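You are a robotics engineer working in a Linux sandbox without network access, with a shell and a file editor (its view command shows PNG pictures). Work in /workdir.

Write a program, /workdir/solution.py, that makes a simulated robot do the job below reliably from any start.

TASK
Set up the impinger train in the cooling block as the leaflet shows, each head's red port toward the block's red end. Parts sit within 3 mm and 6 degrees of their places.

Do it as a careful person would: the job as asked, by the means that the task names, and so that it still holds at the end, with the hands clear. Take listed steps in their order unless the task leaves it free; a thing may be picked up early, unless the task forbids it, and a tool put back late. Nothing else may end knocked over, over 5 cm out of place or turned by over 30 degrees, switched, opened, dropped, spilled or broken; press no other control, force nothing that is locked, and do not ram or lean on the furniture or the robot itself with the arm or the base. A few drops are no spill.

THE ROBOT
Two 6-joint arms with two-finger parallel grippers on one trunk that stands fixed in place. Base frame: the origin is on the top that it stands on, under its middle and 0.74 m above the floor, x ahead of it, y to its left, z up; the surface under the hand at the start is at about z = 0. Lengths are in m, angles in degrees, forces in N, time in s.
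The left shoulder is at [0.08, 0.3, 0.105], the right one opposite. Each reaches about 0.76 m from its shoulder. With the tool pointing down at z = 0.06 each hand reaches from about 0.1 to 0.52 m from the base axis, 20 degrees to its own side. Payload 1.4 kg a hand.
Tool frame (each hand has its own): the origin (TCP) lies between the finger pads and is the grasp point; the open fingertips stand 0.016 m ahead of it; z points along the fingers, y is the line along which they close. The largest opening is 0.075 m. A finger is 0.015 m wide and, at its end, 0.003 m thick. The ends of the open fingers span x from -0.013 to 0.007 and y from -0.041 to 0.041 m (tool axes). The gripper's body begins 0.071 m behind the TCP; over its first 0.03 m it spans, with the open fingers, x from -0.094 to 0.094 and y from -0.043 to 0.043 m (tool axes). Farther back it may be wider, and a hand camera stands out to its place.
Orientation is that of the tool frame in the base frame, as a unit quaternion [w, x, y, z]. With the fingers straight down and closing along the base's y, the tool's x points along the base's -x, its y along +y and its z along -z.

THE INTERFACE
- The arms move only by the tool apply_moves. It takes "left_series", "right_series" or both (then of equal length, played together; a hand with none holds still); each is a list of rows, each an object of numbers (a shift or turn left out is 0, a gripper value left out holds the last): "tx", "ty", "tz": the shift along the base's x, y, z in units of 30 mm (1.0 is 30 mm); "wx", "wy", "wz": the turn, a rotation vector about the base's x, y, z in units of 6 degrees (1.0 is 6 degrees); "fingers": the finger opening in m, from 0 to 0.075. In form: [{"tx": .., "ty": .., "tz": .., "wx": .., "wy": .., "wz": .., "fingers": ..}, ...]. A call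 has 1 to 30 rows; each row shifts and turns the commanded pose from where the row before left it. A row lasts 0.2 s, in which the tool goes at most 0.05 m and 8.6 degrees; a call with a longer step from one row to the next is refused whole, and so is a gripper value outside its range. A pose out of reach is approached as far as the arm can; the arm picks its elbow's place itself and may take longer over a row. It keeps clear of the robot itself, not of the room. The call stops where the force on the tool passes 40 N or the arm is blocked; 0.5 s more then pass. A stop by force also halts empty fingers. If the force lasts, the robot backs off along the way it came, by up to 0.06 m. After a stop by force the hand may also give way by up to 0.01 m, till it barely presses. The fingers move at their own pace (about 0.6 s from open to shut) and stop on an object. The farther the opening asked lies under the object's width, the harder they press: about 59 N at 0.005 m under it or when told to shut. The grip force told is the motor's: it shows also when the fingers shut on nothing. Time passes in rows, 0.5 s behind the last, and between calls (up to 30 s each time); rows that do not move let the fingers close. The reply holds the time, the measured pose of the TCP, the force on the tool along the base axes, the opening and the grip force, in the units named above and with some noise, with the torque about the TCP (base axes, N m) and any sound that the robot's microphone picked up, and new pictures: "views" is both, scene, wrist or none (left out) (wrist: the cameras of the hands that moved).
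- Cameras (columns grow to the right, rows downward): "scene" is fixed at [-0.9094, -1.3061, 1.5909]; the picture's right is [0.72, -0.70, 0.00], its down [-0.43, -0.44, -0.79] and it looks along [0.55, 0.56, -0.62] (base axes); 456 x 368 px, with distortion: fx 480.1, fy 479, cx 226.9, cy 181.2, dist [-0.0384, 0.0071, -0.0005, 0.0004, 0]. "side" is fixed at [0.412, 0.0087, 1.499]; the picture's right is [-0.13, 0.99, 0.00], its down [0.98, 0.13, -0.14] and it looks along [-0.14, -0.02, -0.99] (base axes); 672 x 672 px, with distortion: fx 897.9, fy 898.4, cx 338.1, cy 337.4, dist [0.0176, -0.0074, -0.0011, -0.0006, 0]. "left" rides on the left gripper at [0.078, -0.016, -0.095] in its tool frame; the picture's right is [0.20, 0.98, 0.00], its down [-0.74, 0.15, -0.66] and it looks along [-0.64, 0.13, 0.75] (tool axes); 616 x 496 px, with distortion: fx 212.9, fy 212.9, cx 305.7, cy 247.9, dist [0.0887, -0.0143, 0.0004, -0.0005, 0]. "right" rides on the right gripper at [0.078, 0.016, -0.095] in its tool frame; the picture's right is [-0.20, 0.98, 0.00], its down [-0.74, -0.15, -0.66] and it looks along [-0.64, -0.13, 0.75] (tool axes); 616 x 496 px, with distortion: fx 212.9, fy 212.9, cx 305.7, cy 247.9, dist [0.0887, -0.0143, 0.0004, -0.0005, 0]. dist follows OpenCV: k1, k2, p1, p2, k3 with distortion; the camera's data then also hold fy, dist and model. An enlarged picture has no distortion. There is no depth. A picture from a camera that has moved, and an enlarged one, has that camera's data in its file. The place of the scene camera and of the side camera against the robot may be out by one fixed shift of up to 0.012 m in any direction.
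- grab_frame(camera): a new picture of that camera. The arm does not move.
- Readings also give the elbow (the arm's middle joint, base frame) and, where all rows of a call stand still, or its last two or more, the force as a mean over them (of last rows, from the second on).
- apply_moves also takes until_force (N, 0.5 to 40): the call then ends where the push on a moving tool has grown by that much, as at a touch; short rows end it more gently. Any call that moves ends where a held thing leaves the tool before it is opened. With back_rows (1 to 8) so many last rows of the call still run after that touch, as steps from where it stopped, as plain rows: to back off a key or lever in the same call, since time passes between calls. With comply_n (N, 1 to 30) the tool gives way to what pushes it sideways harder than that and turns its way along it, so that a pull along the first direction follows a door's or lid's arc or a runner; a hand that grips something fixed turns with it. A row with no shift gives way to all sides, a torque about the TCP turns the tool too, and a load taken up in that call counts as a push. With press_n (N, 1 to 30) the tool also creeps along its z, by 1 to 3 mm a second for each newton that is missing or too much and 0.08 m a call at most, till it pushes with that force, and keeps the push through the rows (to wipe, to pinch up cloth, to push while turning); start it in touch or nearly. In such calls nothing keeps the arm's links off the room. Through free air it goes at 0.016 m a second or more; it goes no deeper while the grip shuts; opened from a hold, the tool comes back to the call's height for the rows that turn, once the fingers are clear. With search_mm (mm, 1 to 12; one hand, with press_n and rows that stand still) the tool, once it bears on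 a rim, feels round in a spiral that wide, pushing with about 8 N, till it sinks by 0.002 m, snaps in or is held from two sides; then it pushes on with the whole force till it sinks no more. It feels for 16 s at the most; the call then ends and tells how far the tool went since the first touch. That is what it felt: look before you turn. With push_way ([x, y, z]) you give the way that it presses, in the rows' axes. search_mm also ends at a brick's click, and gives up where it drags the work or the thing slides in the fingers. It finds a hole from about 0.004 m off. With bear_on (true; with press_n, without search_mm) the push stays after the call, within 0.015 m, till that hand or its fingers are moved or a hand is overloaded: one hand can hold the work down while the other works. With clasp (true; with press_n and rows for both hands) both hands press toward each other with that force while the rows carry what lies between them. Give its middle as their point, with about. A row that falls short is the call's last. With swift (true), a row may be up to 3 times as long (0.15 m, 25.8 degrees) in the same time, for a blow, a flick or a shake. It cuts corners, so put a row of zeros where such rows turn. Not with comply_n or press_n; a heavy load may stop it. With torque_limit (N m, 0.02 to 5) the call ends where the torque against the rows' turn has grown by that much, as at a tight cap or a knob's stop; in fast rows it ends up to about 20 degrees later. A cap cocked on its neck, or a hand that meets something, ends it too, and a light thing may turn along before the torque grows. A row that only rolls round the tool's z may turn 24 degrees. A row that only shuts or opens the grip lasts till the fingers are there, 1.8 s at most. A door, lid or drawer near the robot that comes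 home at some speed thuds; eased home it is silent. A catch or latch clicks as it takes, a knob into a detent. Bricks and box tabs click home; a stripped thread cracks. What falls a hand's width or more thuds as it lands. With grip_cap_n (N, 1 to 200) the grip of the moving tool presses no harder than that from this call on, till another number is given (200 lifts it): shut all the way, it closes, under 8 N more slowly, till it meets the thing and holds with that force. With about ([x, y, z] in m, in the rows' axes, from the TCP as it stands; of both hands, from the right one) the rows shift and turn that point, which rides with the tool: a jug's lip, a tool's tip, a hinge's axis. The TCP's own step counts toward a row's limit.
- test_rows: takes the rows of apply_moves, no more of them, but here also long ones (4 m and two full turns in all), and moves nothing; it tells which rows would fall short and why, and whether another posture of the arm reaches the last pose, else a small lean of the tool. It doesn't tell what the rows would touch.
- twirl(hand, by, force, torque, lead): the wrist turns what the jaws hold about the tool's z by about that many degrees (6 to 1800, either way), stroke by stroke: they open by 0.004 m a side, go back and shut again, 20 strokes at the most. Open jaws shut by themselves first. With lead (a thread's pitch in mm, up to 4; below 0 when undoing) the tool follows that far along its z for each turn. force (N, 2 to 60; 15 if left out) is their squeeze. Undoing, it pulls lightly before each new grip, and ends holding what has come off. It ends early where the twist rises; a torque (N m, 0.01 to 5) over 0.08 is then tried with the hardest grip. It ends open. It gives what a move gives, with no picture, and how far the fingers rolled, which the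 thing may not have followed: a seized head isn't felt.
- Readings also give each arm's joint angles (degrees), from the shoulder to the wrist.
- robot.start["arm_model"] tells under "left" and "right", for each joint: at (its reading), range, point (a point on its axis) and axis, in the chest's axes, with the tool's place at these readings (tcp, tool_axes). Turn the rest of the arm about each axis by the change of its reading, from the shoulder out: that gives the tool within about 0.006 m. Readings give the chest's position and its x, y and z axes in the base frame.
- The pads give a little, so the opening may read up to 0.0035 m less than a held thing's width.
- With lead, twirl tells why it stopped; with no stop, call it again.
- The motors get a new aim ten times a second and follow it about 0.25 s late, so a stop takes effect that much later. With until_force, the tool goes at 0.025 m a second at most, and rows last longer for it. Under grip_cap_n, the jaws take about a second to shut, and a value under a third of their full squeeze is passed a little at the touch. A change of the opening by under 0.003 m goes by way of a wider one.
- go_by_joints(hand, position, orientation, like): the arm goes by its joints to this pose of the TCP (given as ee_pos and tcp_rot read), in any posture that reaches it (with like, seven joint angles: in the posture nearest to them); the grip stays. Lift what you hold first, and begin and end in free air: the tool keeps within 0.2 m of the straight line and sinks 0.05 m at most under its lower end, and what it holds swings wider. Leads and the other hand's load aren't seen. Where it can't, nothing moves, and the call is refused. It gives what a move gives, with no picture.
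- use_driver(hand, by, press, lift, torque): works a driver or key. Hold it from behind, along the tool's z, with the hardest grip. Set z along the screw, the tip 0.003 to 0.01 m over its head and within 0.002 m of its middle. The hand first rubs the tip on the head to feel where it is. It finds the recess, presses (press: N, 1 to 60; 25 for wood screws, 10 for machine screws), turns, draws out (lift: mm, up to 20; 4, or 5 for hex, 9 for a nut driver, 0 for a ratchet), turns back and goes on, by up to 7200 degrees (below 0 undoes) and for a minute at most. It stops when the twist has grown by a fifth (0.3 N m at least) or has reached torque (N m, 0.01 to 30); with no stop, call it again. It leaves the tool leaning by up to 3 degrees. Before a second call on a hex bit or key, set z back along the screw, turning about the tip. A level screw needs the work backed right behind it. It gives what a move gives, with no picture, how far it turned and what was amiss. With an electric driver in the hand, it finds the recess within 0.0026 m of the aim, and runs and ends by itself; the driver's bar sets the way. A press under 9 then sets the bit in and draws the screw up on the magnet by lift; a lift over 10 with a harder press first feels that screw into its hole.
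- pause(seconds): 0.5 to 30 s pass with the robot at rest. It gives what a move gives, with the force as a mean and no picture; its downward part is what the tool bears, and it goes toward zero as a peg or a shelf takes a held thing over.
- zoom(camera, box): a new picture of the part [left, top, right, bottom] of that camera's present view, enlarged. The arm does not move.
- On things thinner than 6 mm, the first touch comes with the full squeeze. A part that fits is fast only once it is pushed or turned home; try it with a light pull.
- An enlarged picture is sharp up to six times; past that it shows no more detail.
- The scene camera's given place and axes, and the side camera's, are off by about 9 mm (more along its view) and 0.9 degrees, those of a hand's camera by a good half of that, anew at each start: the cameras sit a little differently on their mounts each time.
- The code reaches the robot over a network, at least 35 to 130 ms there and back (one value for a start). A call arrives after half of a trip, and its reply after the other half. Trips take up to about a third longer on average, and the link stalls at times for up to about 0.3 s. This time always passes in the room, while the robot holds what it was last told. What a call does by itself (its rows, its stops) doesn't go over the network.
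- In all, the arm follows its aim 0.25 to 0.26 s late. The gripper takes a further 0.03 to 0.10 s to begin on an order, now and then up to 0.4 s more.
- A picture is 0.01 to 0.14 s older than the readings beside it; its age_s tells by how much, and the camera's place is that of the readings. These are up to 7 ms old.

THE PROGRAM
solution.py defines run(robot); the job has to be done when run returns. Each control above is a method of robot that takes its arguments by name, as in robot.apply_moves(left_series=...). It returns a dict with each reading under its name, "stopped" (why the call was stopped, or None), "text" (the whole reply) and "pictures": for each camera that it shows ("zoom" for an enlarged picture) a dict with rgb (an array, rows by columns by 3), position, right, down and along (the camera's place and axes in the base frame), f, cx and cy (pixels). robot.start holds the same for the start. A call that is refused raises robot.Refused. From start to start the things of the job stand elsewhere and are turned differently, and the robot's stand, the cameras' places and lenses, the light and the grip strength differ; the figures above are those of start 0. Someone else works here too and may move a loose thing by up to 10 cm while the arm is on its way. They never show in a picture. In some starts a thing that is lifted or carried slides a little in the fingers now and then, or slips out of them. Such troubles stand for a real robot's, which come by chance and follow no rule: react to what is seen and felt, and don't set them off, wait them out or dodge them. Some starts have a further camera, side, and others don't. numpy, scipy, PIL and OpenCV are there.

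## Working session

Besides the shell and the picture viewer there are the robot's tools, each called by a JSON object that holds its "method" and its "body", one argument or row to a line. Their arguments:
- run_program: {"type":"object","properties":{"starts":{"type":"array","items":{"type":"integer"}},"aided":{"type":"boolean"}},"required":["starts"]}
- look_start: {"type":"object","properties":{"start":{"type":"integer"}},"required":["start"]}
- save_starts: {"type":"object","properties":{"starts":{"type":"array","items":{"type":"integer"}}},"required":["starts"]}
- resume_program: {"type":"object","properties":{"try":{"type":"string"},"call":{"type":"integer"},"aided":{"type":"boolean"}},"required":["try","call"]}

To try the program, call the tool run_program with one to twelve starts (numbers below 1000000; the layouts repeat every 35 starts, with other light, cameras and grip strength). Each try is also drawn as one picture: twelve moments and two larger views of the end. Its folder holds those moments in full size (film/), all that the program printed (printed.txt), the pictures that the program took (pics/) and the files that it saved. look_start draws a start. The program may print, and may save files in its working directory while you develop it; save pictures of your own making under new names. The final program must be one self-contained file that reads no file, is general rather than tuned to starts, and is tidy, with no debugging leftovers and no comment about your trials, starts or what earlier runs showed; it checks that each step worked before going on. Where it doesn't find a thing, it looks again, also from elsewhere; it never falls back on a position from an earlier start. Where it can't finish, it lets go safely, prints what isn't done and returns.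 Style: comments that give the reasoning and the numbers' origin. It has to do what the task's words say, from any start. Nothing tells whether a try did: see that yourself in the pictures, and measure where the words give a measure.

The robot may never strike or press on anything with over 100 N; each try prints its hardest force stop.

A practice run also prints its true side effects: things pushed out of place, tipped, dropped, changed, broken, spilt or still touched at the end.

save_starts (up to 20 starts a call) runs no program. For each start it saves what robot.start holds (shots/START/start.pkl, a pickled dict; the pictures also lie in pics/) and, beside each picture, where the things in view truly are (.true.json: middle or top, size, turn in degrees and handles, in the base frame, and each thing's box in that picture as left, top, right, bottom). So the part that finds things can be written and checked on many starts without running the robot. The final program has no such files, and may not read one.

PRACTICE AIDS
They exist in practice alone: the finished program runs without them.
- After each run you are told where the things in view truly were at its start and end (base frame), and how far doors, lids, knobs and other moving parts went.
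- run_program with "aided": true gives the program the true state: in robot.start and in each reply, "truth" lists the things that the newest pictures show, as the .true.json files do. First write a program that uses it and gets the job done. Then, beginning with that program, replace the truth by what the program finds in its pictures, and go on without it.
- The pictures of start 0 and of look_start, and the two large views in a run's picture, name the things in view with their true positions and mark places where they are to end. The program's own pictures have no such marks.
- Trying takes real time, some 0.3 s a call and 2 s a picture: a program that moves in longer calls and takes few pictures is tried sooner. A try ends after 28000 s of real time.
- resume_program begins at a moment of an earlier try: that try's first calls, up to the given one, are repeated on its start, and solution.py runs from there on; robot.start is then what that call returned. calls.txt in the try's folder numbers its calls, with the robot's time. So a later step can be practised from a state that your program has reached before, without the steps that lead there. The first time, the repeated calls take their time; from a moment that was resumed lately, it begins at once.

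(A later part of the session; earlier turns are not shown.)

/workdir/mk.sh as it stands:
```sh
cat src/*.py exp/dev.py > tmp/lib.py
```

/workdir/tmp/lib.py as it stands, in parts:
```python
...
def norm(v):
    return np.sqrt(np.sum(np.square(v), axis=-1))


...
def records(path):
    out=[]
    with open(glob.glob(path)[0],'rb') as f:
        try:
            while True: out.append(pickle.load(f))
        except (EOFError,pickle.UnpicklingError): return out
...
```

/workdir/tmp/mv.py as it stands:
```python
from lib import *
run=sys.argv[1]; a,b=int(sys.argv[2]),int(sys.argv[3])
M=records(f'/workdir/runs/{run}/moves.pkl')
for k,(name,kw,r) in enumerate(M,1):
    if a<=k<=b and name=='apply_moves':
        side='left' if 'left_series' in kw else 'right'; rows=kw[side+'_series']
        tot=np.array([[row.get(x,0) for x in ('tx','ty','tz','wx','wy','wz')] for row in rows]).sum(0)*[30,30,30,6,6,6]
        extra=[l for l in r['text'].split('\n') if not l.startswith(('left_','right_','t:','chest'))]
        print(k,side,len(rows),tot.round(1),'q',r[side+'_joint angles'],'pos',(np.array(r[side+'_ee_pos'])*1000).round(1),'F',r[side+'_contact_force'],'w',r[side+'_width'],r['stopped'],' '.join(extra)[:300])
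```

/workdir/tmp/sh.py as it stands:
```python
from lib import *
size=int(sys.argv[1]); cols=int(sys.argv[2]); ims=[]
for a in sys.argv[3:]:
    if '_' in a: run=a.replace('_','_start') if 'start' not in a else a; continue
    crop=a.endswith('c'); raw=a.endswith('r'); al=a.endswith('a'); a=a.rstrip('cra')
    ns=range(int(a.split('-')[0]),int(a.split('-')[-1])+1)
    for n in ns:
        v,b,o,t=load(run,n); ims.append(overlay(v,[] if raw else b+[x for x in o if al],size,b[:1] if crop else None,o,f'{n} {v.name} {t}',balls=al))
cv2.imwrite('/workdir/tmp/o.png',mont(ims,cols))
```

```bash
cd /workdir; for r in 1 9 15 18; do echo == $r; grep -n -B6 -A1 TROUBLE runs/017_start$r/note.txt | cut -c1-230; done | head -190
```

```text
== 1
183- 394  624  57 c250     settle [-1.33 -1.11  1.09 -0.14  0.22 -0.02]
184- 395  626  57 c251   width 41.60 [ 0.93  0.52 -0.6   0.13 -0.11  0.02]
185- 399  633  57 c253   refit 0 1.05 [-0.2  -0.32  0.44 -0.05 -0.12 -0.1 ] #129
186- 399  633  57 c253 INSERT 5 head cost 2.25 facing -120 [ 15. -14. 147. -22.  43.  15.]
187- 420  668  58 c258   refit 0 0.94 [ 0.85  0.53 -0.12 -0.02  0.12  0.08] #130
188- 420  670  59 c259   unlocated 0 #131
189: 420  670  59 c259 TROUBLE the place of the head is not to be seen
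190- 420  670  59 c259 INSERT 5 head cost 2.66 facing -165 [ 43. -19. 151. -26. -28.  -8.]
191- 423  675  59 c261   refit 0 0.96 [-0.38 -0.43 -0.24  0.03 -0.06  0.1 ] #132
192- 423  677  59 c262   unlocated 0 #133
193: 423  677  59 c262 TROUBLE the place of the head is not to be seen
194- 423  677  59 c262 DOWN head [164.91 136.29  18.  ] cost 1.89 [ 87.  40.  78.  61. -15.  93.]
--
260- 570  908  70 c356 TAKE head [187.16 137.37  23.11] left cost 2.00 w 42 [-107.  -20.  155.   44.   31.  -70.] [ 0.  0. 60.]
261- 590  929  72 c362   again 0.85 [ 1.   -4.49 -2.92 -0.85 -0.7  -0.34] ['#165', '#166']
262- 592  930  72 c363     settle [ 1.9   0.22 -0.89  0.23 -0.22  0.36]
263- 593  931  72 c364     settle [ 0.22  1.52  0.34  0.3  -0.01  0.11]
264- 594  931  72 c365     settle [-0.17  1.12  0.34  0.3  -0.01  0.11]
265- 596  933  72 c367     settle [ 14.98  -4.16 -25.03   0.3   -0.01   0.11]
266: 598  935  72 c369 TROUBLE something holds the left hand back
267- 598  938  75 c369 TAKE head [188.16 132.55  20.84] left cost 3.21 w 42 [-107.  -18.  156.   42.   32.  -70.] [ 0.  0. 60.]
268- 603  945  75 c372   again 0.87 [ 0.55  0.33 -0.06  0.1   0.38  0.19] ['#167', '#168']
269- 604  946  75 c373     settle [ 0.79 -0.32 -1.46  0.08 -0.01  0.25]
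270- 606  947  75 c374     settle [ 0.49  0.57  0.34  0.31 -0.16 -0.15]
271- 607  948  75 c376     settle [ 15.09  -4.03 -24.33   0.09  -0.07  -0.22]
272: 610  950  75 c378 TROUBLE something holds the left hand back
273- 610  953  78 c378 TAKE head [188.71 133.06  20.42] left cost 2.41 w 42 [-47. -18. 144.  46.  -8.  48.] [ 0.  0. 60.]
--
348- 758 1178  89 c479     settle [ 0.02  1.22  1.31  0.27 -0.03 -0.05]
349- 759 1179  89 c480     settle [ 1.1   1.03  1.4   0.39 -0.03 -0.14]
350- 760 1180  89 c481     settle [ 0.69  0.11 -0.07  0.07  0.06 -0.17]
351- 768 1190  90 c486   inspect left 0.85 ['#200']
352- 768 1192  92 c486 TAKE head [186.86  91.19  14.61] right cost 2.03 w 6 [ 80.  20. 107.  35.  -6.  69.] [ 0.  0. 60.]
353- 781 1204  93 c490   again 0.75 [  3.1    4.78   6.4  -44.37  27.75   1.24] ['#201', '#202']
354: 781 1204  93 c490 TROUBLE the head lies otherwise than it seemed
355- 781 1205  93 c490 TAKE head [189.68  95.51  21.38] right cost 1.48 w 42 [ 53.  24. 103.  42.  17. -85.] [ 0.  0. 60.]
--
360- 795 1217  94 c498     settle [-0.27  0.43 -1.2   0.1   0.03  0.18]
361- 796 1219  94 c499   width 41.60 [-0.4   0.88  0.55  0.26  0.01 -0.34]
362- 799 1223  94 c501   refit 0 1.06 [3.58 0.93 1.76 0.13 0.5  0.06] #205
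363- 799 1223  94 c501 INSERT 7 head cost 0.91 facing 0 [ 19. -39. 161. -16. -18.  -5.]
364- 804 1231  94 c503   refit 0 0.95 [ 0.09  0.11 -0.12 -0.25  0.22 -0.05] #206
365- 804 1232  94 c504   unlocated 0.24 #207
366: 804 1232  94 c504 TROUBLE the place of the head is not to be seen
367- 804 1232  94 c504 INSERT 7 head cost 1.63 facing 30 [ -8. -34. 158. -17.  36.  10.]
368- 807 1237  95 c506   refit 0 0.94 [-0.43  0.14  0.06  0.11  0.16 -0.02] #208
369- 807 1238  95 c507   unlocated 0.43 #209
370: 807 1238  95 c507 TROUBLE the place of the head is not to be seen
371- 807 1238  95 c507 INSERT 7 head cost 1.94 facing -15 [ 30. -31. 157. -16. -43. -14.]
372- 810 1244  95 c509   refit 0 0.99 [-0.1  -0.29 -0.12 -0.13 -0.17  0.01] #210
373- 810 1245  95 c510   unlocated 0.10 #211
374: 810 1245  95 c510 TROUBLE the place of the head is not to be seen
375- 810 1245  95 c510 INSERT 7 head cost 2.32 facing 45 [-15. -24. 151. -10.  57.  23.]
--
444- 977 1514 109 c617   refit 0 0.94 [ 0.02 -0.95 -0.28  0.29 -0.42 -0.32] False
445- 977 1514 109 c617   measure [0.94 0.45] [0.89 0.91 0.87] off [ 0.31 -0.13 -0.11] tilt 0.4 arm [0.09 0.42 0.89] yaw [-0.56] right#249 left#250 scene#251
446- 977 1514 109 c617 TAKE bridge [431.62  37.    18.8 ] right cost 0.83 w 13 [ 46.  37.  76.  42. -17. -34.] [ 0.  0. 60.]
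447- 991 1527 110 c622   again 1.01 [-0.32  3.79  5.55  0.02 -0.   -0.  ] ['#252', '#253']
448- 992 1528 110 c623     settle [-0.01 -1.21 -0.52  0.1   0.06  0.11]
449- 995 1531 110 c625     settle [ 1.48  4.37 19.1   1.36 -1.59  0.08]
450: 998 1533 110 c627 TROUBLE something holds the right hand back
451- 998 1534 110 c627 TAKE bridge [328.39  -1.13  24.15] left cost 1.01 w 13 [-44.   5. 127.   5. -14. -14.] [ 0.  0. 60.]
--
473-1041 1590 112 c656   in [ 0.86  0.97  0.47 -0.1  -0.05 -0.28] [-1.9, 1.7, -1.3]
474-1044 1595 112 c657   home [ 0.05 -0.5  -0.5  -0.59 -0.1   0.09] [1.0, 0.0, 0.4] 
475-1047 1602 112 c662   refit 0 1.12 [ 0.39  0.91  0.41  0.58 -0.77 -0.34] False
476-1047 1602 113 c662   measure [1.1  0.97 1.05] [0.96 0.97 0.89] off [ 0.52 -0.24  0.01] tilt 0.7 arm [ 0.35 -0.58  0.35] yaw [0.41 0.07] left#263 right#264 side#265
477-1047 1602 113 c662 TAKE bridge [431.31  40.78  24.35] right cost 2.99 w 57 [38. 43. 67. 54. 26. 56.] [ 0.  0. 60.]
478-1062 1617 114 c666   again 1.02 [ 6.28 36.83  3.39 84.23 18.56  7.75] ['#266', '#267']
479:1062 1617 114 c666 TROUBLE the bridge lies otherwise than it seemed
480-1062 1618 115 c666 TAKE bridge [ 304.92 -312.72   22.5 ] right cost 3.83 w 13 [-34. -12. 145.  43.  30. -98.] [ 0.  0. 60.]
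--
610-1381 2089 146 c862   unmeasured ['left#342', 'right#343']
611-1423 2150 152 c888 examine orange bottle scene [ 372.86 -308.06   68.  ] 0.46 #344
612-1441 2173 154 c899 examine orange bottle right [ 394.31 -318.04   68.  ] 0.52 #345
613-1444 2177 155 c901   inspect right 0.54 ['#346', '#347']
614-1447 2182 155 c903   inspect left 0.48 ['#348', '#349']
615-1458 2193 156 c907   inspect right 0.56 ['#350', '#351']
616:1468 2203 156 c911 TROUBLE no orange bottle is to be found
617-1494 2240 159 c927 examine orange bottle right [ 396.38 -312.56   68.  ] 0.51 #352
618-1498 2245 159 c929   inspect right 0.50 ['#353', '#354']
619-1503 2250 160 c931   inspect left 0.40 ['#355', '#356']
620-1508 2256 160 c933   inspect right 0.39 ['#357', '#358']
621-1551 2312 165 c955 examine orange bottle right [ 377.67 -315.16   68.  ] 0.26 #359
622:1561 2322 166 c959 TROUBLE no orange bottle is to be found
623-1576 2347 168 c970 examine orange bottle left [ 369.72 -347.45   68.  ] 0.49 #360
624-1611 2390 171 c987 examine orange bottle scene [ 372.86 -308.06   68.  ] 0.45 #361
625-1640 2421 174 c1000 examine orange bottle right [ 382.63 -317.73   68.  ] 0.46 #362
626:1649 2433 175 c1004 TROUBLE no orange bottle is to be found
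627-1667 2459 177 c1015 examine orange bottle left [ 361.57 -337.41   68.  ] 0.37 #363
628-1687 2494 180 c1030 examine orange bottle scene [ 373.  -304.2   68. ] 0.25 #364
629-1699 2508 182 c1036 examine orange bottle left [ 387.47 -341.3    68.  ] 0.54 #365
630-1703 2513 182 c1038   inspect right 0.45 ['#366', '#367']
631-1711 2523 182 c1041   inspect left 0.48 ['#368', '#369']
632-1723 2535 183 c1045   inspect right 0.50 ['#370', '#371']
633-1746 2563 184 c1054 examine orange bottle right [ 381.33 -315.     68.  ] 0.49 #372
634:1759 2575 185 c1058 TROUBLE no orange bottle is to be found
635-1779 2601 186 c1069 END 3
== 9
219- 387  614  46 c273   again 0.84 [-0.17  2.5   0.55  0.43 -0.52  0.39] ['#165', '#166']
220- 388  615  46 c274     settle [-0.02  1.6  -6.59  0.45 -0.4   0.68]
221- 389  616  46 c275     settle [ 0.39  1.59 -6.39  0.34 -0.41  0.69]
222- 390  617  46 c276     settle [ 0.39  1.59 -6.39  0.34 -0.41  0.69]
223- 391  618  46 c277     settle [ 0.39  1.59 -6.39  0.34 -0.41  0.69]
224- 392  620  46 c279     settle [ -7.36  -0.02 -35.33   0.34  -0.41   0.69]
225: 395  621  46 c281 TROUBLE something holds the right hand back
226- 395  623  48 c281 TAKE head [ 158.13 -369.78   20.64] right cost 3.59 w 6 [-27. -26. 147.  60.  -0.  38.] [ 0.  0. 60.]
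--
397- 771 1208  77 c527 DOWN head [ 85.64 105.98  17.87] cost 2.71 [ 72.  20. 104.  44.  17. 102.]
398- 786 1230  78 c531   refit 3 0.60 [15.46 -5.01 21.69 -0.55 15.71  3.89] #244
399- 788 1232  78 c532     settle [ 1.96 -1.99 -2.88 -0.43  0.14 -0.25]
400- 789 1233  78 c533     settle [-1.79 -0.76 -0.89 -0.31  0.13 -0.28]
401- 790 1234  78 c534     settle [-0.29  1.64  2.19  0.13 -0.26  0.02]
402- 791 1235  78 c535     settle [ 1.69  0.33  0.7   0.1  -0.24 -0.09]
403: 793 1237  78 c537 TROUBLE the right arm does not reach there
404- 793 1237  78 c537 TAKE head [138.39 101.51  22.1 ] right cost 2.81 w 42 [ 98.  36.  83.  63. -15.  75.] [ 0.  0. 60.]
405- 796 1243  78 c540   again 0.90 [-12.81 -12.97  -5.72  -0.83 -23.27   9.99] ['#245', '#246']
406: 796 1243  78 c540 TROUBLE the head lies otherwise than it seemed
407- 796 1244  79 c540 TAKE head [121.3   97.76  37.48] left cost 2.67 w 42 [-88.  -9. 136.  54.  24.  92.] [ 0.  0. 60.]
--
556-1100 1730 100 c755     settle [ 1.04  3.55  0.86  0.35 -0.32  0.27]
557-1101 1731 100 c756     settle [ 1.32  1.84  1.87  0.22 -0.23 -0.14]
558-1102 1732 100 c757     settle [-0.4  -1.96 -0.91 -0.21  0.34 -0.06]
559-1103 1733 100 c758     settle [-0.48 -1.15 -0.3  -0.1  -0.14 -0.05]
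560-1105 1735 100 c760     settle [ 0.24 -0.53  0.41  0.05  0.33  0.01]
561-1106 1736 100 c761   width 14.30 [ 0.15  0.33 -0.54  0.22 -0.06 -0.07]
562:1109 1739 100 c763 TROUBLE the fingers did not close on the nipple as they should
563-1109 1739 100 c763 TAKE nipple [215.76  32.17  21.16] right cost 1.84 w 8 [64. 20. 98. 55. 14. 65.] [ 0.  0. 60.]
--
565-1114 1746 101 c767     settle [-1.83 -0.91 -1.82 -0.05 -0.31 -0.05]
566-1115 1747 101 c768     settle [ 0.24 -0.11  3.05  0.25  0.08 -0.09]
567-1116 1748 101 c769     settle [ 0.85  0.89  2.16  0.21 -0.28 -0.12]
568-1116 1748 101 c770     settle [-0.06 -1.02 -2.71 -0.41  0.27 -0.01]
569-1119 1750 101 c772     settle [ 0.11 -0.8  -0.01  0.26  0.08  0.17]
570-1119 1751 101 c773   width 14.30 [-0.11  0.8  -0.09 -0.26 -0.08 -0.17]
571:1122 1754 101 c775 TROUBLE the fingers did not close on the nipple as they should
572-1122 1754 101 c775 TAKE nipple [212.26  32.65  20.59] right cost 1.84 w 8 [ 66.  20.  98.  57. -14. -70.] [ 0.  0. 60.]
573-1127 1761 101 c778   again 1.01 [ 4.33 -3.    0.92  0.08 -0.24 -0.17] ['#328', '#329']
574-1128 1762 101 c779     settle [ 0.87 -0.74 -0.66 -0.02 -0.04  0.22]
575-1130 1764 101 c781     settle [ 0.88  0.54  1.69  0.03  0.04 -0.01]
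576-1131 1765 101 c782     settle [0.48 0.84 1.58 0.14 0.03 0.01]
577-1132 1767 101 c783   width 14.30 [-0.09 -0.44 -1.48 -0.23  0.09 -0.14]
578:1135 1769 101 c785 TROUBLE the fingers did not close on the nipple as they should
579-1135 1769 101 c785 TAKE nipple [216.5   29.63  21.51] right cost 1.97 w 8 [ 65.  17. 103.  46.   5.  20.] [ 0.  0. 60.]
== 15
== 18
234- 452  752  63 c314     settle [-0.42  0.33  0.4  -0.01  0.25  0.15]
235- 453  754  63 c315   width 41.40 [ 1.3   0.44 -0.31  0.21 -0.16 -0.12]
236- 456  759  63 c317   refit 0 1.10 [ 0.9   0.47  0.19  0.36 -0.51 -0.38] #170
237- 456  759  63 c317 INSERT 5 head cost 2.25 facing -120 [ 26.  -9. 144. -26.  33.  10.]
238- 471  786  65 c321   refit 0 1.03 [ 3.34  0.38  1.21 -0.37 -3.42  0.49] #171
239- 471  787  65 c322   unlocated 0 #172
240: 471  787  65 c322 TROUBLE the place of the head is not to be seen
241- 471  787  65 c322 INSERT 5 head cost 2.64 facing -150 [ 43. -13. 144. -21. -12.  -4.]
242- 474  791  65 c324   refit 0 1.04 [ 0.06 -0.19 -0.5   0.15 -0.    0.03] #173
243- 474  793  65 c325   unlocated 0 #174
244: 474  793  65 c325 TROUBLE the place of the head is not to be seen
245- 474  793  65 c325 INSERT 5 head cost 2.84 facing 165 [ 59.   6. 118.  17. -65. -48.]
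```

```bash
cd /workdir; sh mk.sh; cd tmp; python3 sh.py 400 4 017_1 131a 133a 207a 209a 211a 252a 253a 266a; python3 mv.py 017_start1 365 369; python3 mv.py 017_start1 623 627;  python3 mv.py 017_start9 274 281; python3 mv.py 017_start9 528 537
```

```text
365 left 1 [ 0.2  1.5  0.3  0.3 -0.   0.1] q [113.6, -21.4, 0.0, 150.3, 52.3, 123.6, -59.7] pos [123.1 135.5  52.4] F [-1.0, -0.6, -1.1] w 0.0516 None left joints allow a turn about the tool's z of: [0.0, -50.0]
366 left 4 [ 13.3  -3.4 -21.4   0.4  -0.1   0.2] q [113.6, -21.4, 0.0, 150.3, 52.3, 123.6, -59.7] pos [123.1 135.5  52.4] F [-1.7, -1.2, 1.5] w 0.0516 None left hand out of reach, approached as far as the arm can: row 1 (row 1: the arm would meet the robot's body; short by 0.006 m and 0.0 degrees) left joints allow a turn about the tool's z of: [0.0, -50.0]
367 left 4 [ 15.3  -4.1 -24.8   0.4  -0.2   0.2] q [113.6, -21.4, 0.0, 150.3, 52.3, 123.6, -59.7] pos [123.1 135.6  52.4] F [-1.5, -1.1, 0.2] w 0.0516 None left hand out of reach, approached as far as the arm can: row 1 (row 1: the arm would meet the robot's body; short by 0.007 m and 0.0 degrees) left joints allow a turn about the tool's z of: [0.0, -50.0]
368 left 1 [ 0.  0.  0.  0. -0. -0.] q [113.6, -21.4, 0.0, 150.3, 52.3, 123.6, -59.7] pos [123.1 135.6  52.4] F [-0.9, -0.4, 1.5] w 0.0516 None left joints allow a turn about the tool's z of: [0.0, -50.0]
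369 left 5 [-20.6   7.2  33.4  -0.1   0.2  -0.1] q [121.3, -22.1, 0.0, 143.6, 65.6, 123.2, -50.3] pos [105.4 144.6  83.2] F [-0.2, 0.4, -3.6] w 0.0516 None left joints allow a turn about the tool's z of: [30.0, -40.0]
623 right 2 [ 5.9  7.1 -3.6  0.6 -0.6 -0.2] q [47.9, 33.8, 0.0, 74.0, 46.4, 108.8, 36.4] pos [410.9  44.8  75. ] F [4.3, 5.1, 1.7] w 0.0224 None right joints allow a turn about the tool's z of: [80.0, -160.0]
624 right 4 [ 13.    0.6 -22.9   0.1   0.    0.1] q [47.3, 34.9, 0.0, 74.4, 42.6, 108.7, 35.6] pos [423.1  50.1  69.2] F [0.4, 2.2, 3.9] w 0.0226 None right joints allow a turn about the tool's z of: [80.0, -160.0]
625 right 3 [  2.8  -4.4 -20.6  -1.3   1.6   0. ] q [46.2, 38.9, 0.0, 75.7, 41.2, 107.9, 34.9] pos [424.5  41.4  29.3] F [1.8, 2.0, 0.7] w 0.0224 None right joints allow a turn about the tool's z of: [80.0, -160.0]
626 right 1 [-0. -0. -0. -0.  0.  0.] q [46.3, 38.9, 0.0, 75.7, 41.2, 108.0, 34.9] pos [424.4  41.6  29.3] F [-0.7, 0.8, 0.9] w 0.0224 None right joints allow a turn about the tool's z of: [80.0, -160.0]
627 right 6 [-19.1  -1.9  35.    0.    0.    0. ] q [47.6, 34.8, 0.0, 75.3, 46.6, 108.1, 36.2] pos [406.1  39.3  59.3] F [-1.2, -2.5, -1.8] w 0.0224 None right joints allow a turn about the tool's z of: [80.0, -160.0]
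274 right 2 [ -1.9   4.3 -13.9   1.3  -0.6   0.2] q [-23.5, -18.9, 0.0, 139.8, 71.2, 98.2, -32.2] pos [ 123.9 -378.9   58.5] F [1.6, 1.3, -0.4] w 0.0518 None right hand out of reach, approached as far as the arm can: row 2 (row 2: the arm would meet the robot's body; short by 0.007 m and 1.0 degrees) right joints allow a turn about the tool's z of: [0.0, 0.0]
275 right 1 [-0.   1.6 -6.6  0.4 -0.4  0.7] q [-23.5, -18.9, 0.0, 139.8, 71.2, 98.2, -32.3] pos [ 123.5 -378.9   58.3] F [1.9, 0.5, 1.0] w 0.0518 None right hand out of reach, approached as far as the arm can: row 1 (row 1: the arm would meet the robot's body; short by 0.006 m and 1.0 degrees) right joints allow a turn about the tool's z of: [0.0, 0.0]
276 right 1 [ 0.4  1.6 -6.4  0.3 -0.4  0.7] q [-23.5, -18.9, 0.0, 139.8, 71.2, 98.2, -32.3] pos [ 123.5 -378.9   58.3] F [0.9, -0.5, 0.3] w 0.0518 None right hand out of reach, approached as far as the arm can: row 1 (row 1: the arm would meet the robot's body; short by 0.006 m and 1.0 degrees) right joints allow a turn about the tool's z of: [0.0, 0.0]
277 right 1 [ 0.4  1.6 -6.4  0.3 -0.4  0.7] q [-23.5, -18.9, 0.0, 139.8, 71.2, 98.2, -32.3] pos [ 123.5 -378.9   58.3] F [1.5, 1.0, 0.4] w 0.0518 None right hand out of reach, approached as far as the arm can: row 1 (row 1: the arm would meet the robot's body; short by 0.006 m and 1.0 degrees) right joints allow a turn about the tool's z of: [0.0, 0.0]
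278 right 5 [ -6.3   0.1 -31.4   0.3  -0.4   0.7] q [-23.5, -18.9, 0.0, 139.8, 71.2, 98.2, -32.3] pos [ 123.5 -378.9   58.3] F [0.4, 0.0, 0.6] w 0.0518 None right hand out of reach, approached as far as the arm can: row 1 (row 1: the arm would meet the robot's body; short by 0.007 m and 0.0 degrees) right joints allow a turn about the tool's z of: [0.0, 0.0]
279 right 5 [ -7.3  -0.1 -35.3   0.3  -0.4   0.7] q [-23.5, -18.9, 0.0, 139.9, 71.2, 98.2, -32.3] pos [ 123.5 -378.9   58.3] F [0.7, 0.0, 0.8] w 0.0518 None right hand out of reach, approached as far as the arm can: row 1 (row 1: the arm would meet the robot's body; short by 0.007 m and 0.0 degrees) right joints allow a turn about the tool's z of: [0.0, 0.0]
280 right 1 [-0.  0.  0. -0. -0.  0.] q [-23.5, -18.9, 0.0, 139.9, 71.2, 98.2, -32.3] pos [ 123.5 -378.9   58.3] F [0.7, 1.1, 0.8] w 0.0518 None right joints allow a turn about the tool's z of: [0.0, 0.0]
281 right 5 [10.7  2.3 38.7 -1.9 -4.9 -0. ] q [-21.1, -24.1, 0.0, 133.3, 78.4, 97.7, -30.0] pos [ 132.1 -375.    93.2] F [-1.7, 0.4, -3.4] w 0.0518 None right joints allow a turn about the tool's z of: [20.0, -40.0]
528 left 26 [-151.6  576.6   90.6   43.3   15.4   91. ] q [-69.6, -10.3, 0.0, 86.8, 80.9, 90.7, 2.5] pos [146.3 532.9 241.5] F [1.3, 0.3, -0.6] w 0.0749 None left joints allow a turn about the tool's z of: [130.0, -120.0]
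529 right 30 [-239.7  560.4    6.4   -3.1    0.1  188.8] q [62.8, 18.7, 0.0, 90.9, 56.9, 75.8, -88.9] pos [250.4  65.5  90.1] F [2.8, 6.6, 0.0] w 0.0046 None right joints allow a turn about the tool's z of: [220.0, -20.0]
530 right 4 [-73.9  25.2 -11.5   2.4  -0.   21.2] q [71.9, 17.1, 0.0, 96.1, 54.5, 72.2, -100.9] pos [176.8  89.9  78. ] F [1.0, 2.0, 0.7] w 0.0046 None right joints allow a turn about the tool's z of: [230.0, -10.0]
532 right 6 [ -3.3   3.3 -40.9   3.9  13.9   8.1] q [65.7, 23.6, 0.0, 97.6, 53.5, 55.5, -114.6] pos [171.5  95.2  40. ] F [-2.4, -2.9, -1.6] w 0.0046 None right joints allow a turn about the tool's z of: [240.0, 0.0]
533 right 1 [ 2.  -2.  -2.9 -0.4  0.1 -0.2] q [65.1, 23.9, 0.0, 97.7, 53.5, 55.5, -115.1] pos [175.3  94.   38. ] F [-0.2, -0.1, -0.5] w 0.0046 None right joints allow a turn about the tool's z of: [240.0, 0.0]
534 right 1 [-1.8 -0.8 -0.9 -0.3  0.1 -0.3] q [65.1, 24.0, 0.0, 98.3, 53.3, 55.4, -114.8] pos [173.8  91.6  34.9] F [-4.2, -4.2, -1.6] w 0.0046 None right joints allow a turn about the tool's z of: [240.0, 0.0]
535 right 1 [-0.3  1.6  2.2  0.1 -0.3  0. ] q [65.5, 23.9, 0.0, 98.0, 53.4, 55.5, -114.6] pos [171.8  92.9  36.4] F [-2.8, -4.9, -1.4] w 0.0046 None right joints allow a turn about the tool's z of: [240.0, 0.0]
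536 right 2 [ 1.7  0.3 -5.3  0.1 -0.2 -0.1] q [65.4, 24.1, 0.0, 98.2, 52.6, 55.5, -114.6] pos [173.1  94.8  34.9] F [-0.6, -0.8, -0.5] w 0.0046 None right joints allow a turn about the tool's z of: [240.0, 0.0]
537 right 1 [ 0.  0. -0.  0. -0. -0.] q [65.4, 24.1, 0.0, 98.6, 52.2, 55.5, -114.5] pos [173.3  94.4  33.2] F [0.5, 0.5, 0.3] w 0.0115 None right joints allow a turn about the tool's z of: [240.0, 0.0]
```

View /workdir/tmp/o.png

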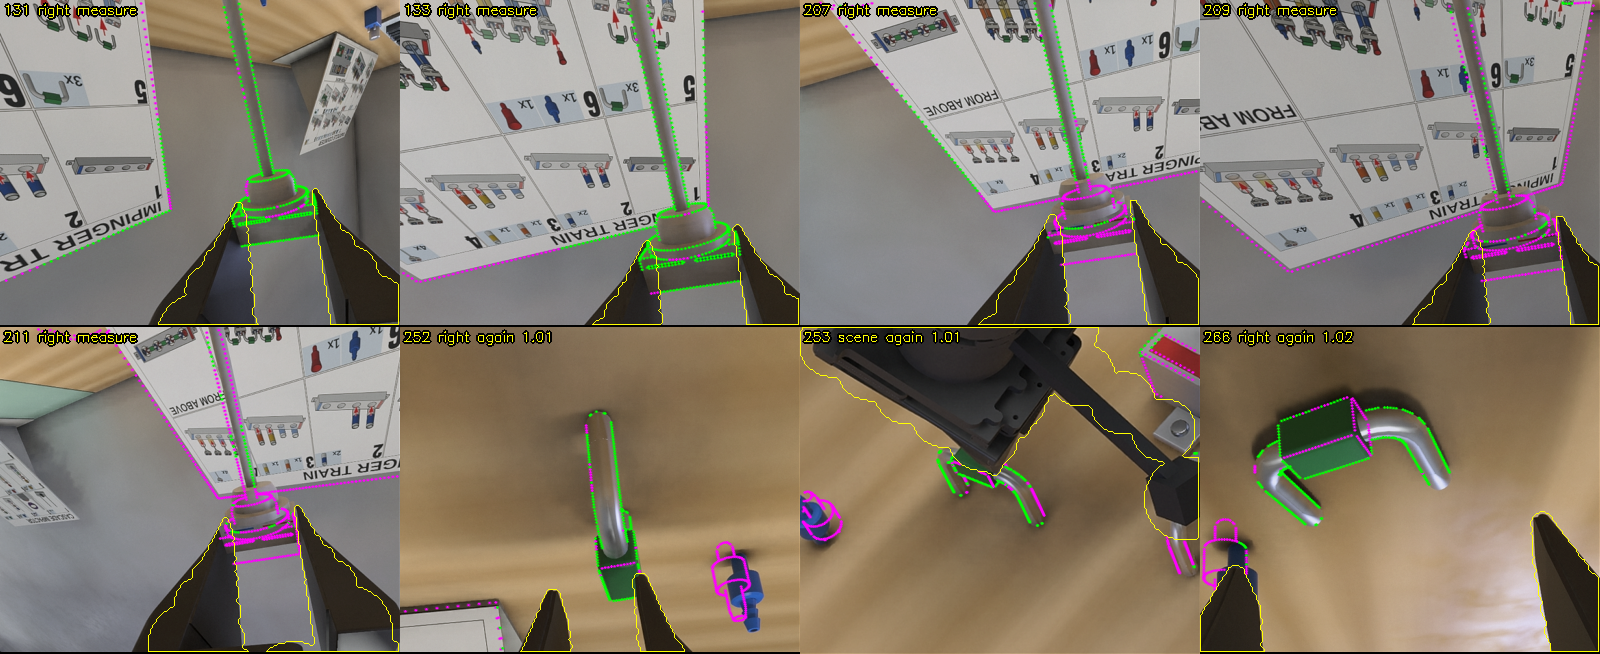

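```bash
cd /workdir/tmp; cat > t48.py <<'E'
from lib import *
L=[]
for run in sorted(glob.glob('../runs/01[67]_start*')):
    M=records(run+'/moves.pkl'); prev={}
    for i,(n,kw,r) in enumerate(M):
        if n=='apply_moves':
            side='left' if 'left_series' in kw else 'right'; rows=kw[side+'_series']
            if side in prev and 3<=len(rows)<=5 and 'reach' not in r['text']:
                d=np.array([[x['tx'],x['ty'],x['tz']] for x in rows]).sum(0)*30
                w,x,y,z=r[side+'_tcp_rot']; Rm=Rotation.from_quat([x,y,z,w]).as_matrix()
                if 22<d@Rm[:,2]<32:
                    e=(np.array(r[side+'_ee_pos'])-prev[side])*1000-d
                    foot=np.array([.06,.3*(1 if side=='left' else -1),0])
                    L.append((run[8:],i+1,e@Rm,norm((r[side+'_ee_pos']-foot)[:2])))
        for s in('left','right'):
            if s+'_ee_pos' in r: prev[s]=np.array(r[s+'_ee_pos'])
E=np.array([l[2] for l in L]); print(len(E),np.percentile(np.abs(E),[50,80,95,99],axis=0))
for l in sorted(L,key=lambda l:-abs(l[2][1]))[:12]: print(l)
E
python3 t48.py; cd ..; for r in runs/01[67]_start*; do grep -A9 "TAKE n" $r/note.txt | grep "TAKE n\|again\|width\|refit" | sed 's/  */ /g' | cut -d' ' -f5- | cut -c1-90| tr '\n' '|' ; echo; done | grep -v '^$' | sed 's/c[0-9]* //g; s/TAKE/\nTAKE/g' | cut -c1-260; cd tmp; python3 sh.py 400 4 017_9 324-331
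```

```text
167 [[0.91 0.7  1.58]
 [1.82 1.47 3.38]
 [3.35 2.34 5.43]
 [5.13 3.59 7.11]]
('017_start1', 624, array([ -9.16,   5.46, -14.22]), np.float64(0.5043923274594886))
('017_start14', 107, array([ 0.13,  3.94, -4.17]), np.float64(0.5140561545201069))
('017_start5', 466, array([ 0.95, -3.41, -2.78]), np.float64(0.47563932764227984))
('017_start9', 721, array([-4.36, -3.23, -4.63]), np.float64(0.42173457292472477))
('017_start12', 555, array([-0.63,  2.98, -2.43]), np.float64(0.3379788454918443))
('017_start9', 314, array([-0.57,  2.53, -2.15]), np.float64(0.35481286617032365))
('017_start9', 445, array([-2.69,  2.5 , -2.32]), np.float64(0.4456328645869826))
('017_start1', 340, array([-2.55, -2.37, -2.85]), np.float64(0.4470533301520077))
('017_start1', 737, array([-0.82, -2.35, -3.87]), np.float64(0.43465021569073214))
('017_start1', 470, array([-1.18, -2.31, -6.11]), np.float64(0.4071559897631373))
('017_start12', 235, array([-1.79, -2.29, -5.55]), np.float64(0.40121278643632485))
('017_start16', 308, array([-0.98,  2.26, -2.8 ]), np.float64(0.47001072328192683))

TAKE nozzle [ 483.76 -195.59 7.68] right cost 4.41 w 15 [16. 40. 74. 62. 4. 47.] [ 0. 0. 6|again 0.80 [-1.16 0.69 -0.04 -0.78 0.5 0.11] ['#293', '#294']|width 13.60 [ 0.55 0.33 -0.67 0. 0.09 0.11]|refit 0.60 0.73 [-0.48 -0.03 0.7 -0. -0.71 -0.1 ] #295|refit 3 
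TAKE nozzle [138.63 1.88 8.23] left cost 3.00 w 22 [-73. 14. 112. 52. -10. -46.] [ 0. 0. 6|again 0.72 [ 3.42 -1.75 -1.13 -2.8 1.55 -0.98] ['#298', '#299']|width 19.80 [ 0.87 -0.95 1.97 -0.49 -0.13 0.24]|refit 3 0.68 [-0.97 1.48 -0.93 -0.13 4.15 -0.38] #300|ref
TAKE nipple [499.47 99.4 14.47] left cost 2.85 w 16 [-25. 45. 67. 54. -2. -8.] [ 0. 0. 60.|again 0.78 [-2.23 1.9 1.06 0.09 0.04 -0.25] ['#311']|width 14.40 [ 0.1 0.21 -1.81 0.01 -0.03 -0.25]|refit 3 0.50 [-0.94 0.83 1.45 0.83 7.14 -0.35] #312|refit 0.60 0.80 [
TAKE nipple [ 167.81 -166.8 20.43] right cost 1.85 w 8 [ 54. -25. 141. 52. -7. -23.] [ 0. |again 0.93 [ 2.16 8.44 -0.3 2.47 -0.59 0.04] ['#317', '#318']|width 6.00 [ 1.27 3.18 3.42 0.92 -0.53 0.08]|refit 3 0.72 [-4.26 2.42 -2.29 0.15 -2.23 -0.04] #319|refit 0.

TAKE nozzle [324.28 -33.47 12.64] right cost 4.83 w 15 [ 47. 12. 117. 34. 7. 104.] [ |again 0.91 [ 0.18 1.19 -6.52 2.02 3.15 1.36] ['#82', '#83']|width 13.70 [ 0.33 -0.76 2.07 -0.17 -0.14 -0.3 ]|refit 0.60 0.81 [-0.2 0.18 -0.56 -0. -0.13 0.88] #84|
TAKE nozzle [190.95 41.43 8.37] left cost 2.73 w 22 [-55. 17. 110. 46. 1. 25.] [ 0. 0. 60.|again 0.89 [ 1.67 1.61 1.53 1.14 2.21 -1.21] ['#267', '#268']|width 19.90 [-0.59 0.68 -1.3 0.05 -0.07 -0.3 ]|refit 0 0.82 [ 0.66 0.53 1.3 -0.01 -1.89 0.35] #269|
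TAKE nipple [ 177.92 -185.61 17.7 ] right cost 1.94 w 8 [ 43. -25. 142. 50. -9. -37.] [ 0.|again 0.92 [ 2.39 -4.1 1.7 -0.4 -1.74 -0.06] ['#280']|width 5.90 [ 3. 3.3 3.2 1.16 -0.54 0.13]|refit 0.60 0.79 [-4.94 3.37 -0.25 -0.31 -4.32 0.07] #281|refit 0.60 0.78 [

TAKE nozzle [ 325.82 -184.26 6.9 ] right cost 5.91 w 22 [ 27. 7. 121. 45. -6. -12.] [|again 0.92 [-1.16 -3.39 0.87 0.08 -0.11 -0.14] ['#114', '#115']|width 19.70 [ 0.2 -0.86 -0.72 -0.21 0.04 0.16]|refit 0 0.97 [ 0.13 -2.26 0.97 0.49 0.75 1.81] #116|refit 0 0.9
TAKE nozzle [143.88 -45.54 8.71] left cost 2.64 w 22 [-69. 26. 96. 54. 5. 52.] [ 0. 0|again 0.95 [ 0.11 0.32 0.33 -0.08 0.46 -0.04] ['#299', '#300']|width 20.00 [ 0.37 0.79 -1.22 0.06 0.07 0.1 ]|refit 0.60 0.81 [-1.58 -0.12 0.68 0.1 -2.16 -2.37] #301|
TAKE nipple [ 115.95 -121.7 17.88] right cost 1.84 w 8 [ 73. -19. 138. 54. 13. 62.] [ 0. 0|again 0.84 [-5.29 3.1 2.05 1.67 1.87 -0.16] ['#311']|width 6.00 [-0.51 1.81 2.99 0.48 -0.25 -0.44]|refit 0.60 0.75 [-1.41 -0.68 -0.59 0.73 -3.11 -0.16] #312|refit 0 0.89

TAKE nozzle [309.31 36.7 18.69] right cost 1.43 w 22 [49. 22. 99. 40. 22. 47.] [ 0. 0. 60.|again 1.06 [-0.86 5.84 4.03 0.71 0.16 0.2 ] ['#311', '#312']|width 19.90 [-0.87 -0.74 -2.1 -0.09 0.19 -0.15]|refit 0 0.94 [-1.06 0.17 1.55 0.36 0.02 -0.23] #313|
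TAKE nipple [211.82 24.69 17.64] right cost 1.85 w 8 [ 65. 16. 104. 45. -2. -10.] [ 0. 0. |again 0.97 [ 3.97 7.55 3.52 0.2 -0.06 0.02] ['#324', '#325']|width 14.30 [ 0.15 0.33 -0.54 0.22 -0.06 -0.07]|
TAKE nipple [215.76 32.17 21.16] right cost 1.84 w 8 [64. 20. 98. 55. 14. 65.] [ 0. 0. 60.|again 0.96 [-3.52 0.46 -0.57 -0.08 0.06 -0.1 ] ['#326', '#327']|width 14.30 [-0.11 0.8 -0.09 -0.26 -0.08 -0.17]|
TAKE nipple [212.26 32.65 20.59] right cost 1.84 w 8 [ 66. 20. 98. 57. -14. -70.] [ 0. 0. |again 1.01 [ 4.33 -3. 0.92 0.08 -0.24 -0.17] ['#328', '#329']|width 14.30 [-0.09 -0.44 -1.48 -0.23 0.09 -0.14]|
TAKE nipple [216.5 29.63 21.51] right cost 1.97 w 8 [ 65. 17. 103. 46. 5. 20.] [ 0. 0. 60.|again 0.95 [-0.38 3.04 -0.4 -0.02 0.22 0.18] ['#330', '#331']|width 5.90 [ 1.47 2.09 3.51 0.44 -0.62 0.07]|refit 0.60 0.83 [-4.14 -1.91 -1.66 0.57 -1.42 -0.22] #332|refi
```

View /workdir/tmp/o.png

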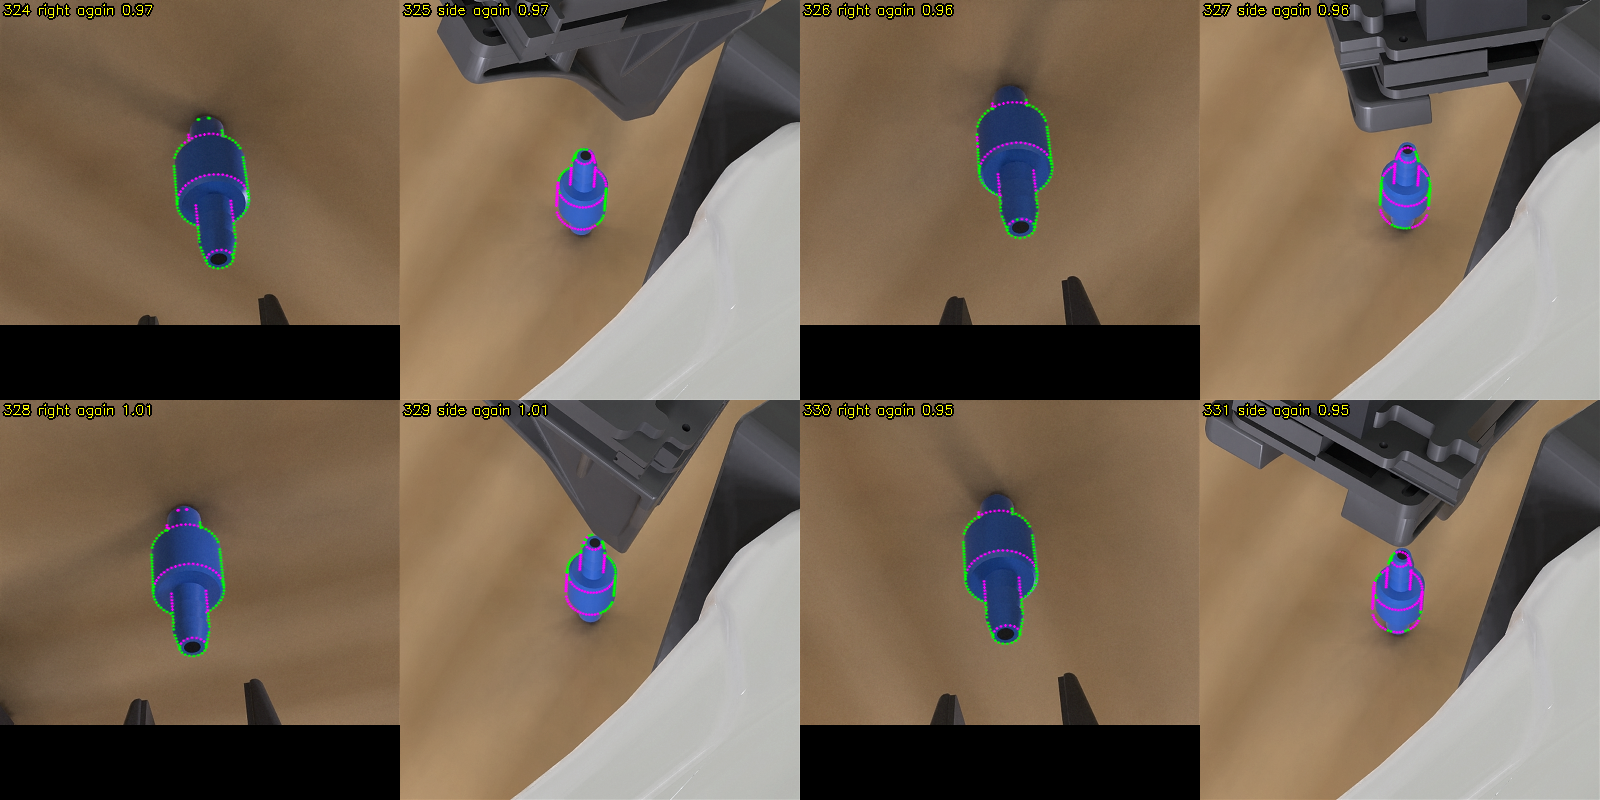

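```bash
cd /workdir/tmp; cat t42.py; echo ------; cat t43.py; echo -----; ls ../runs/018_start0; cat t44.py 2>/dev/null | head -40
```

```text
from pl import *
import re
data=[]
for s in (0,1):
    r=R(); r.start=pickle.load(open(f'../shots/{s}/start.pkl','rb')); b=Bench(r); arm=b.arms[s]
    out=pickle.load(open(f'../runs/018_start{s}/body.pkl','rb')); why_=collections.Counter(); free=[];hit=[]
    for side,Q,t in out:
        m=re.search(r'\(row (\d+): ([^;]*);',t)
        if not m: free+=list(Q[[15,20,24,27,30]]); why_[t[:40]]+=1; continue
        k=int(m[1]); why_[m[2]]+=1; free+=list(Q[max(k-3,0):k-1])
        if 'body' in m[2]: hit.append(Q[k])
    print(why_); data.append((arm,np.array(free),np.array(hit)))
if __name__=='__main__':
  ims=[]
  for arm,free,hit in data:
    def dist(q):
        B=arm.balls(q,.075); hand,col=B[:,Room.ARM:],B[:,:Room.FOOT+5]
        own=np.array([(cdist(h[:,:3],c[:,:3])-h[:,3:]-c[:,3]).min(0) for h,c in zip(hand,col)])
        mast=np.array([(Body(MAST,pose()).distance(x[:,:3])-x[:,3]).min() for x in B])
        return own[:,:3].min(1),own[:,3:].min(1),mast,(B[:,4:,2]-B[:,4:,3]).min(1)
    F,H=dist(free),dist(hit)
    for i,j in ((0,2),(1,2),(0,1)):
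        im=np.full((500,500,3),255,'u1')
        for g in range(0,500,50): im[g]=im[:,g]=(0 if g==100 else 220)
        for D,c in ((F,(0,160,0)),(H,(0,0,255))):
            for x,y in zip(D[i],D[j]): cv2.circle(im,(int(100+x*2500),int(100+y*2500)),1,c,-1)
        ims.append(im)
  cv2.imwrite('o.png',mont(ims,3))
------
from t42 import *
from scipy.optimize import minimize
FB=np.concatenate([arm.balls(f,.075)*[1,arm.way,1,1] for arm,f,h in data]); HB=np.concatenate([arm.balls(h,.075)*[1,arm.way,1,1] for arm,f,h in data])
def own(B): return np.array([(cdist(h[:,:3],c[:,:3])-h[:,3:]-c[:,3]).min() for h,c in zip(B[:,Room.ARM:],B[:,:Room.FOOT+5])])
def box(B,lo,hi):
    B=B[:,Room.FOOT+5:]; o=np.maximum(lo-B[...,:3],B[...,:3]-hi); return (norm(np.maximum(o,0))+np.minimum(o.max(-1),0)-B[...,3]).min(1)
def mast(B): return np.array([(Body(MAST,pose()).distance(x[:,:3])-x[:,3]).min() for x in B])
for B in (FB,HB): B[:,4:-2*len(FINGER),3]+=.004
lo,hi=np.array([.022,.2,0]),np.array([.098,.4,.06]); pc=[1,5,25,50,75,90,95,99]
o,d,m=own(HB),box(HB,lo,hi),mast(HB)
print('box',np.percentile(d[(o>.01)&(m>.07)&(d<.1)],pc)/MM,'own',np.percentile(o[(d>.02)&(m>.07)&(o<.1)],pc)/MM)
H=HB[(o>.012)&(d>.015)&(m<.07)]; F=FB[mast(FB)<.1]
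def model(x,B):
    s=Shape().box([0,0,0],[2*x[0],2*x[1],2*x[2]]).cone([0,0,x[3]],[-330,0,x[4]],x[5],x[6]).dabs([[0,0,0]],0).done()
    B=B[:,12::]; return (s.distance(B[...,:3].reshape(-1,3)).reshape(B.shape[:2])-B[...,3]).min(1)
f=lambda x:np.minimum(np.logaddexp(0,model(x,H)/.003),6).sum()*2+np.minimum(np.logaddexp(0,-model(x,F[::2])/.003),6).sum()
r=minimize(f,[55,55,100,70,620,45,45],method='Powell',options=dict(maxfev=500)); print(r.x,np.percentile(model(r.x,H),pc)/MM,np.percentile(model(r.x,F),[0,1,5,10,25])/MM)
rr=records(f'/workdir/runs/017_start17/moves.pkl')[411][2]; arm=data[0][0]; print(model(r.x,arm.balls(arm.told.from_reading(rr['left_joint angles'])[None],.052))/MM)
-----
body.pkl
calls.txt
film
film.png
moves.pkl
pics
printed.txt
solution.py
from pl import *
job=job_at('017_start14',0); P=job.planner
for t in P.loose():
    if t.kind is BRIDGE: print(t.middle/MM,rotvec(t.pose[:3,:3])/DEG,P.lies_over_block(t))
t=[t for t in P.loose() if P.lies_over_block(t)][0]
for arm in job.bench.arms: H=P.where_it_lies(arm,t); print(H.ways[:,-1]); report(H,t.kind,'lies')
print(P.by_way_of_bench(t,P.last_step_of(t)))
```

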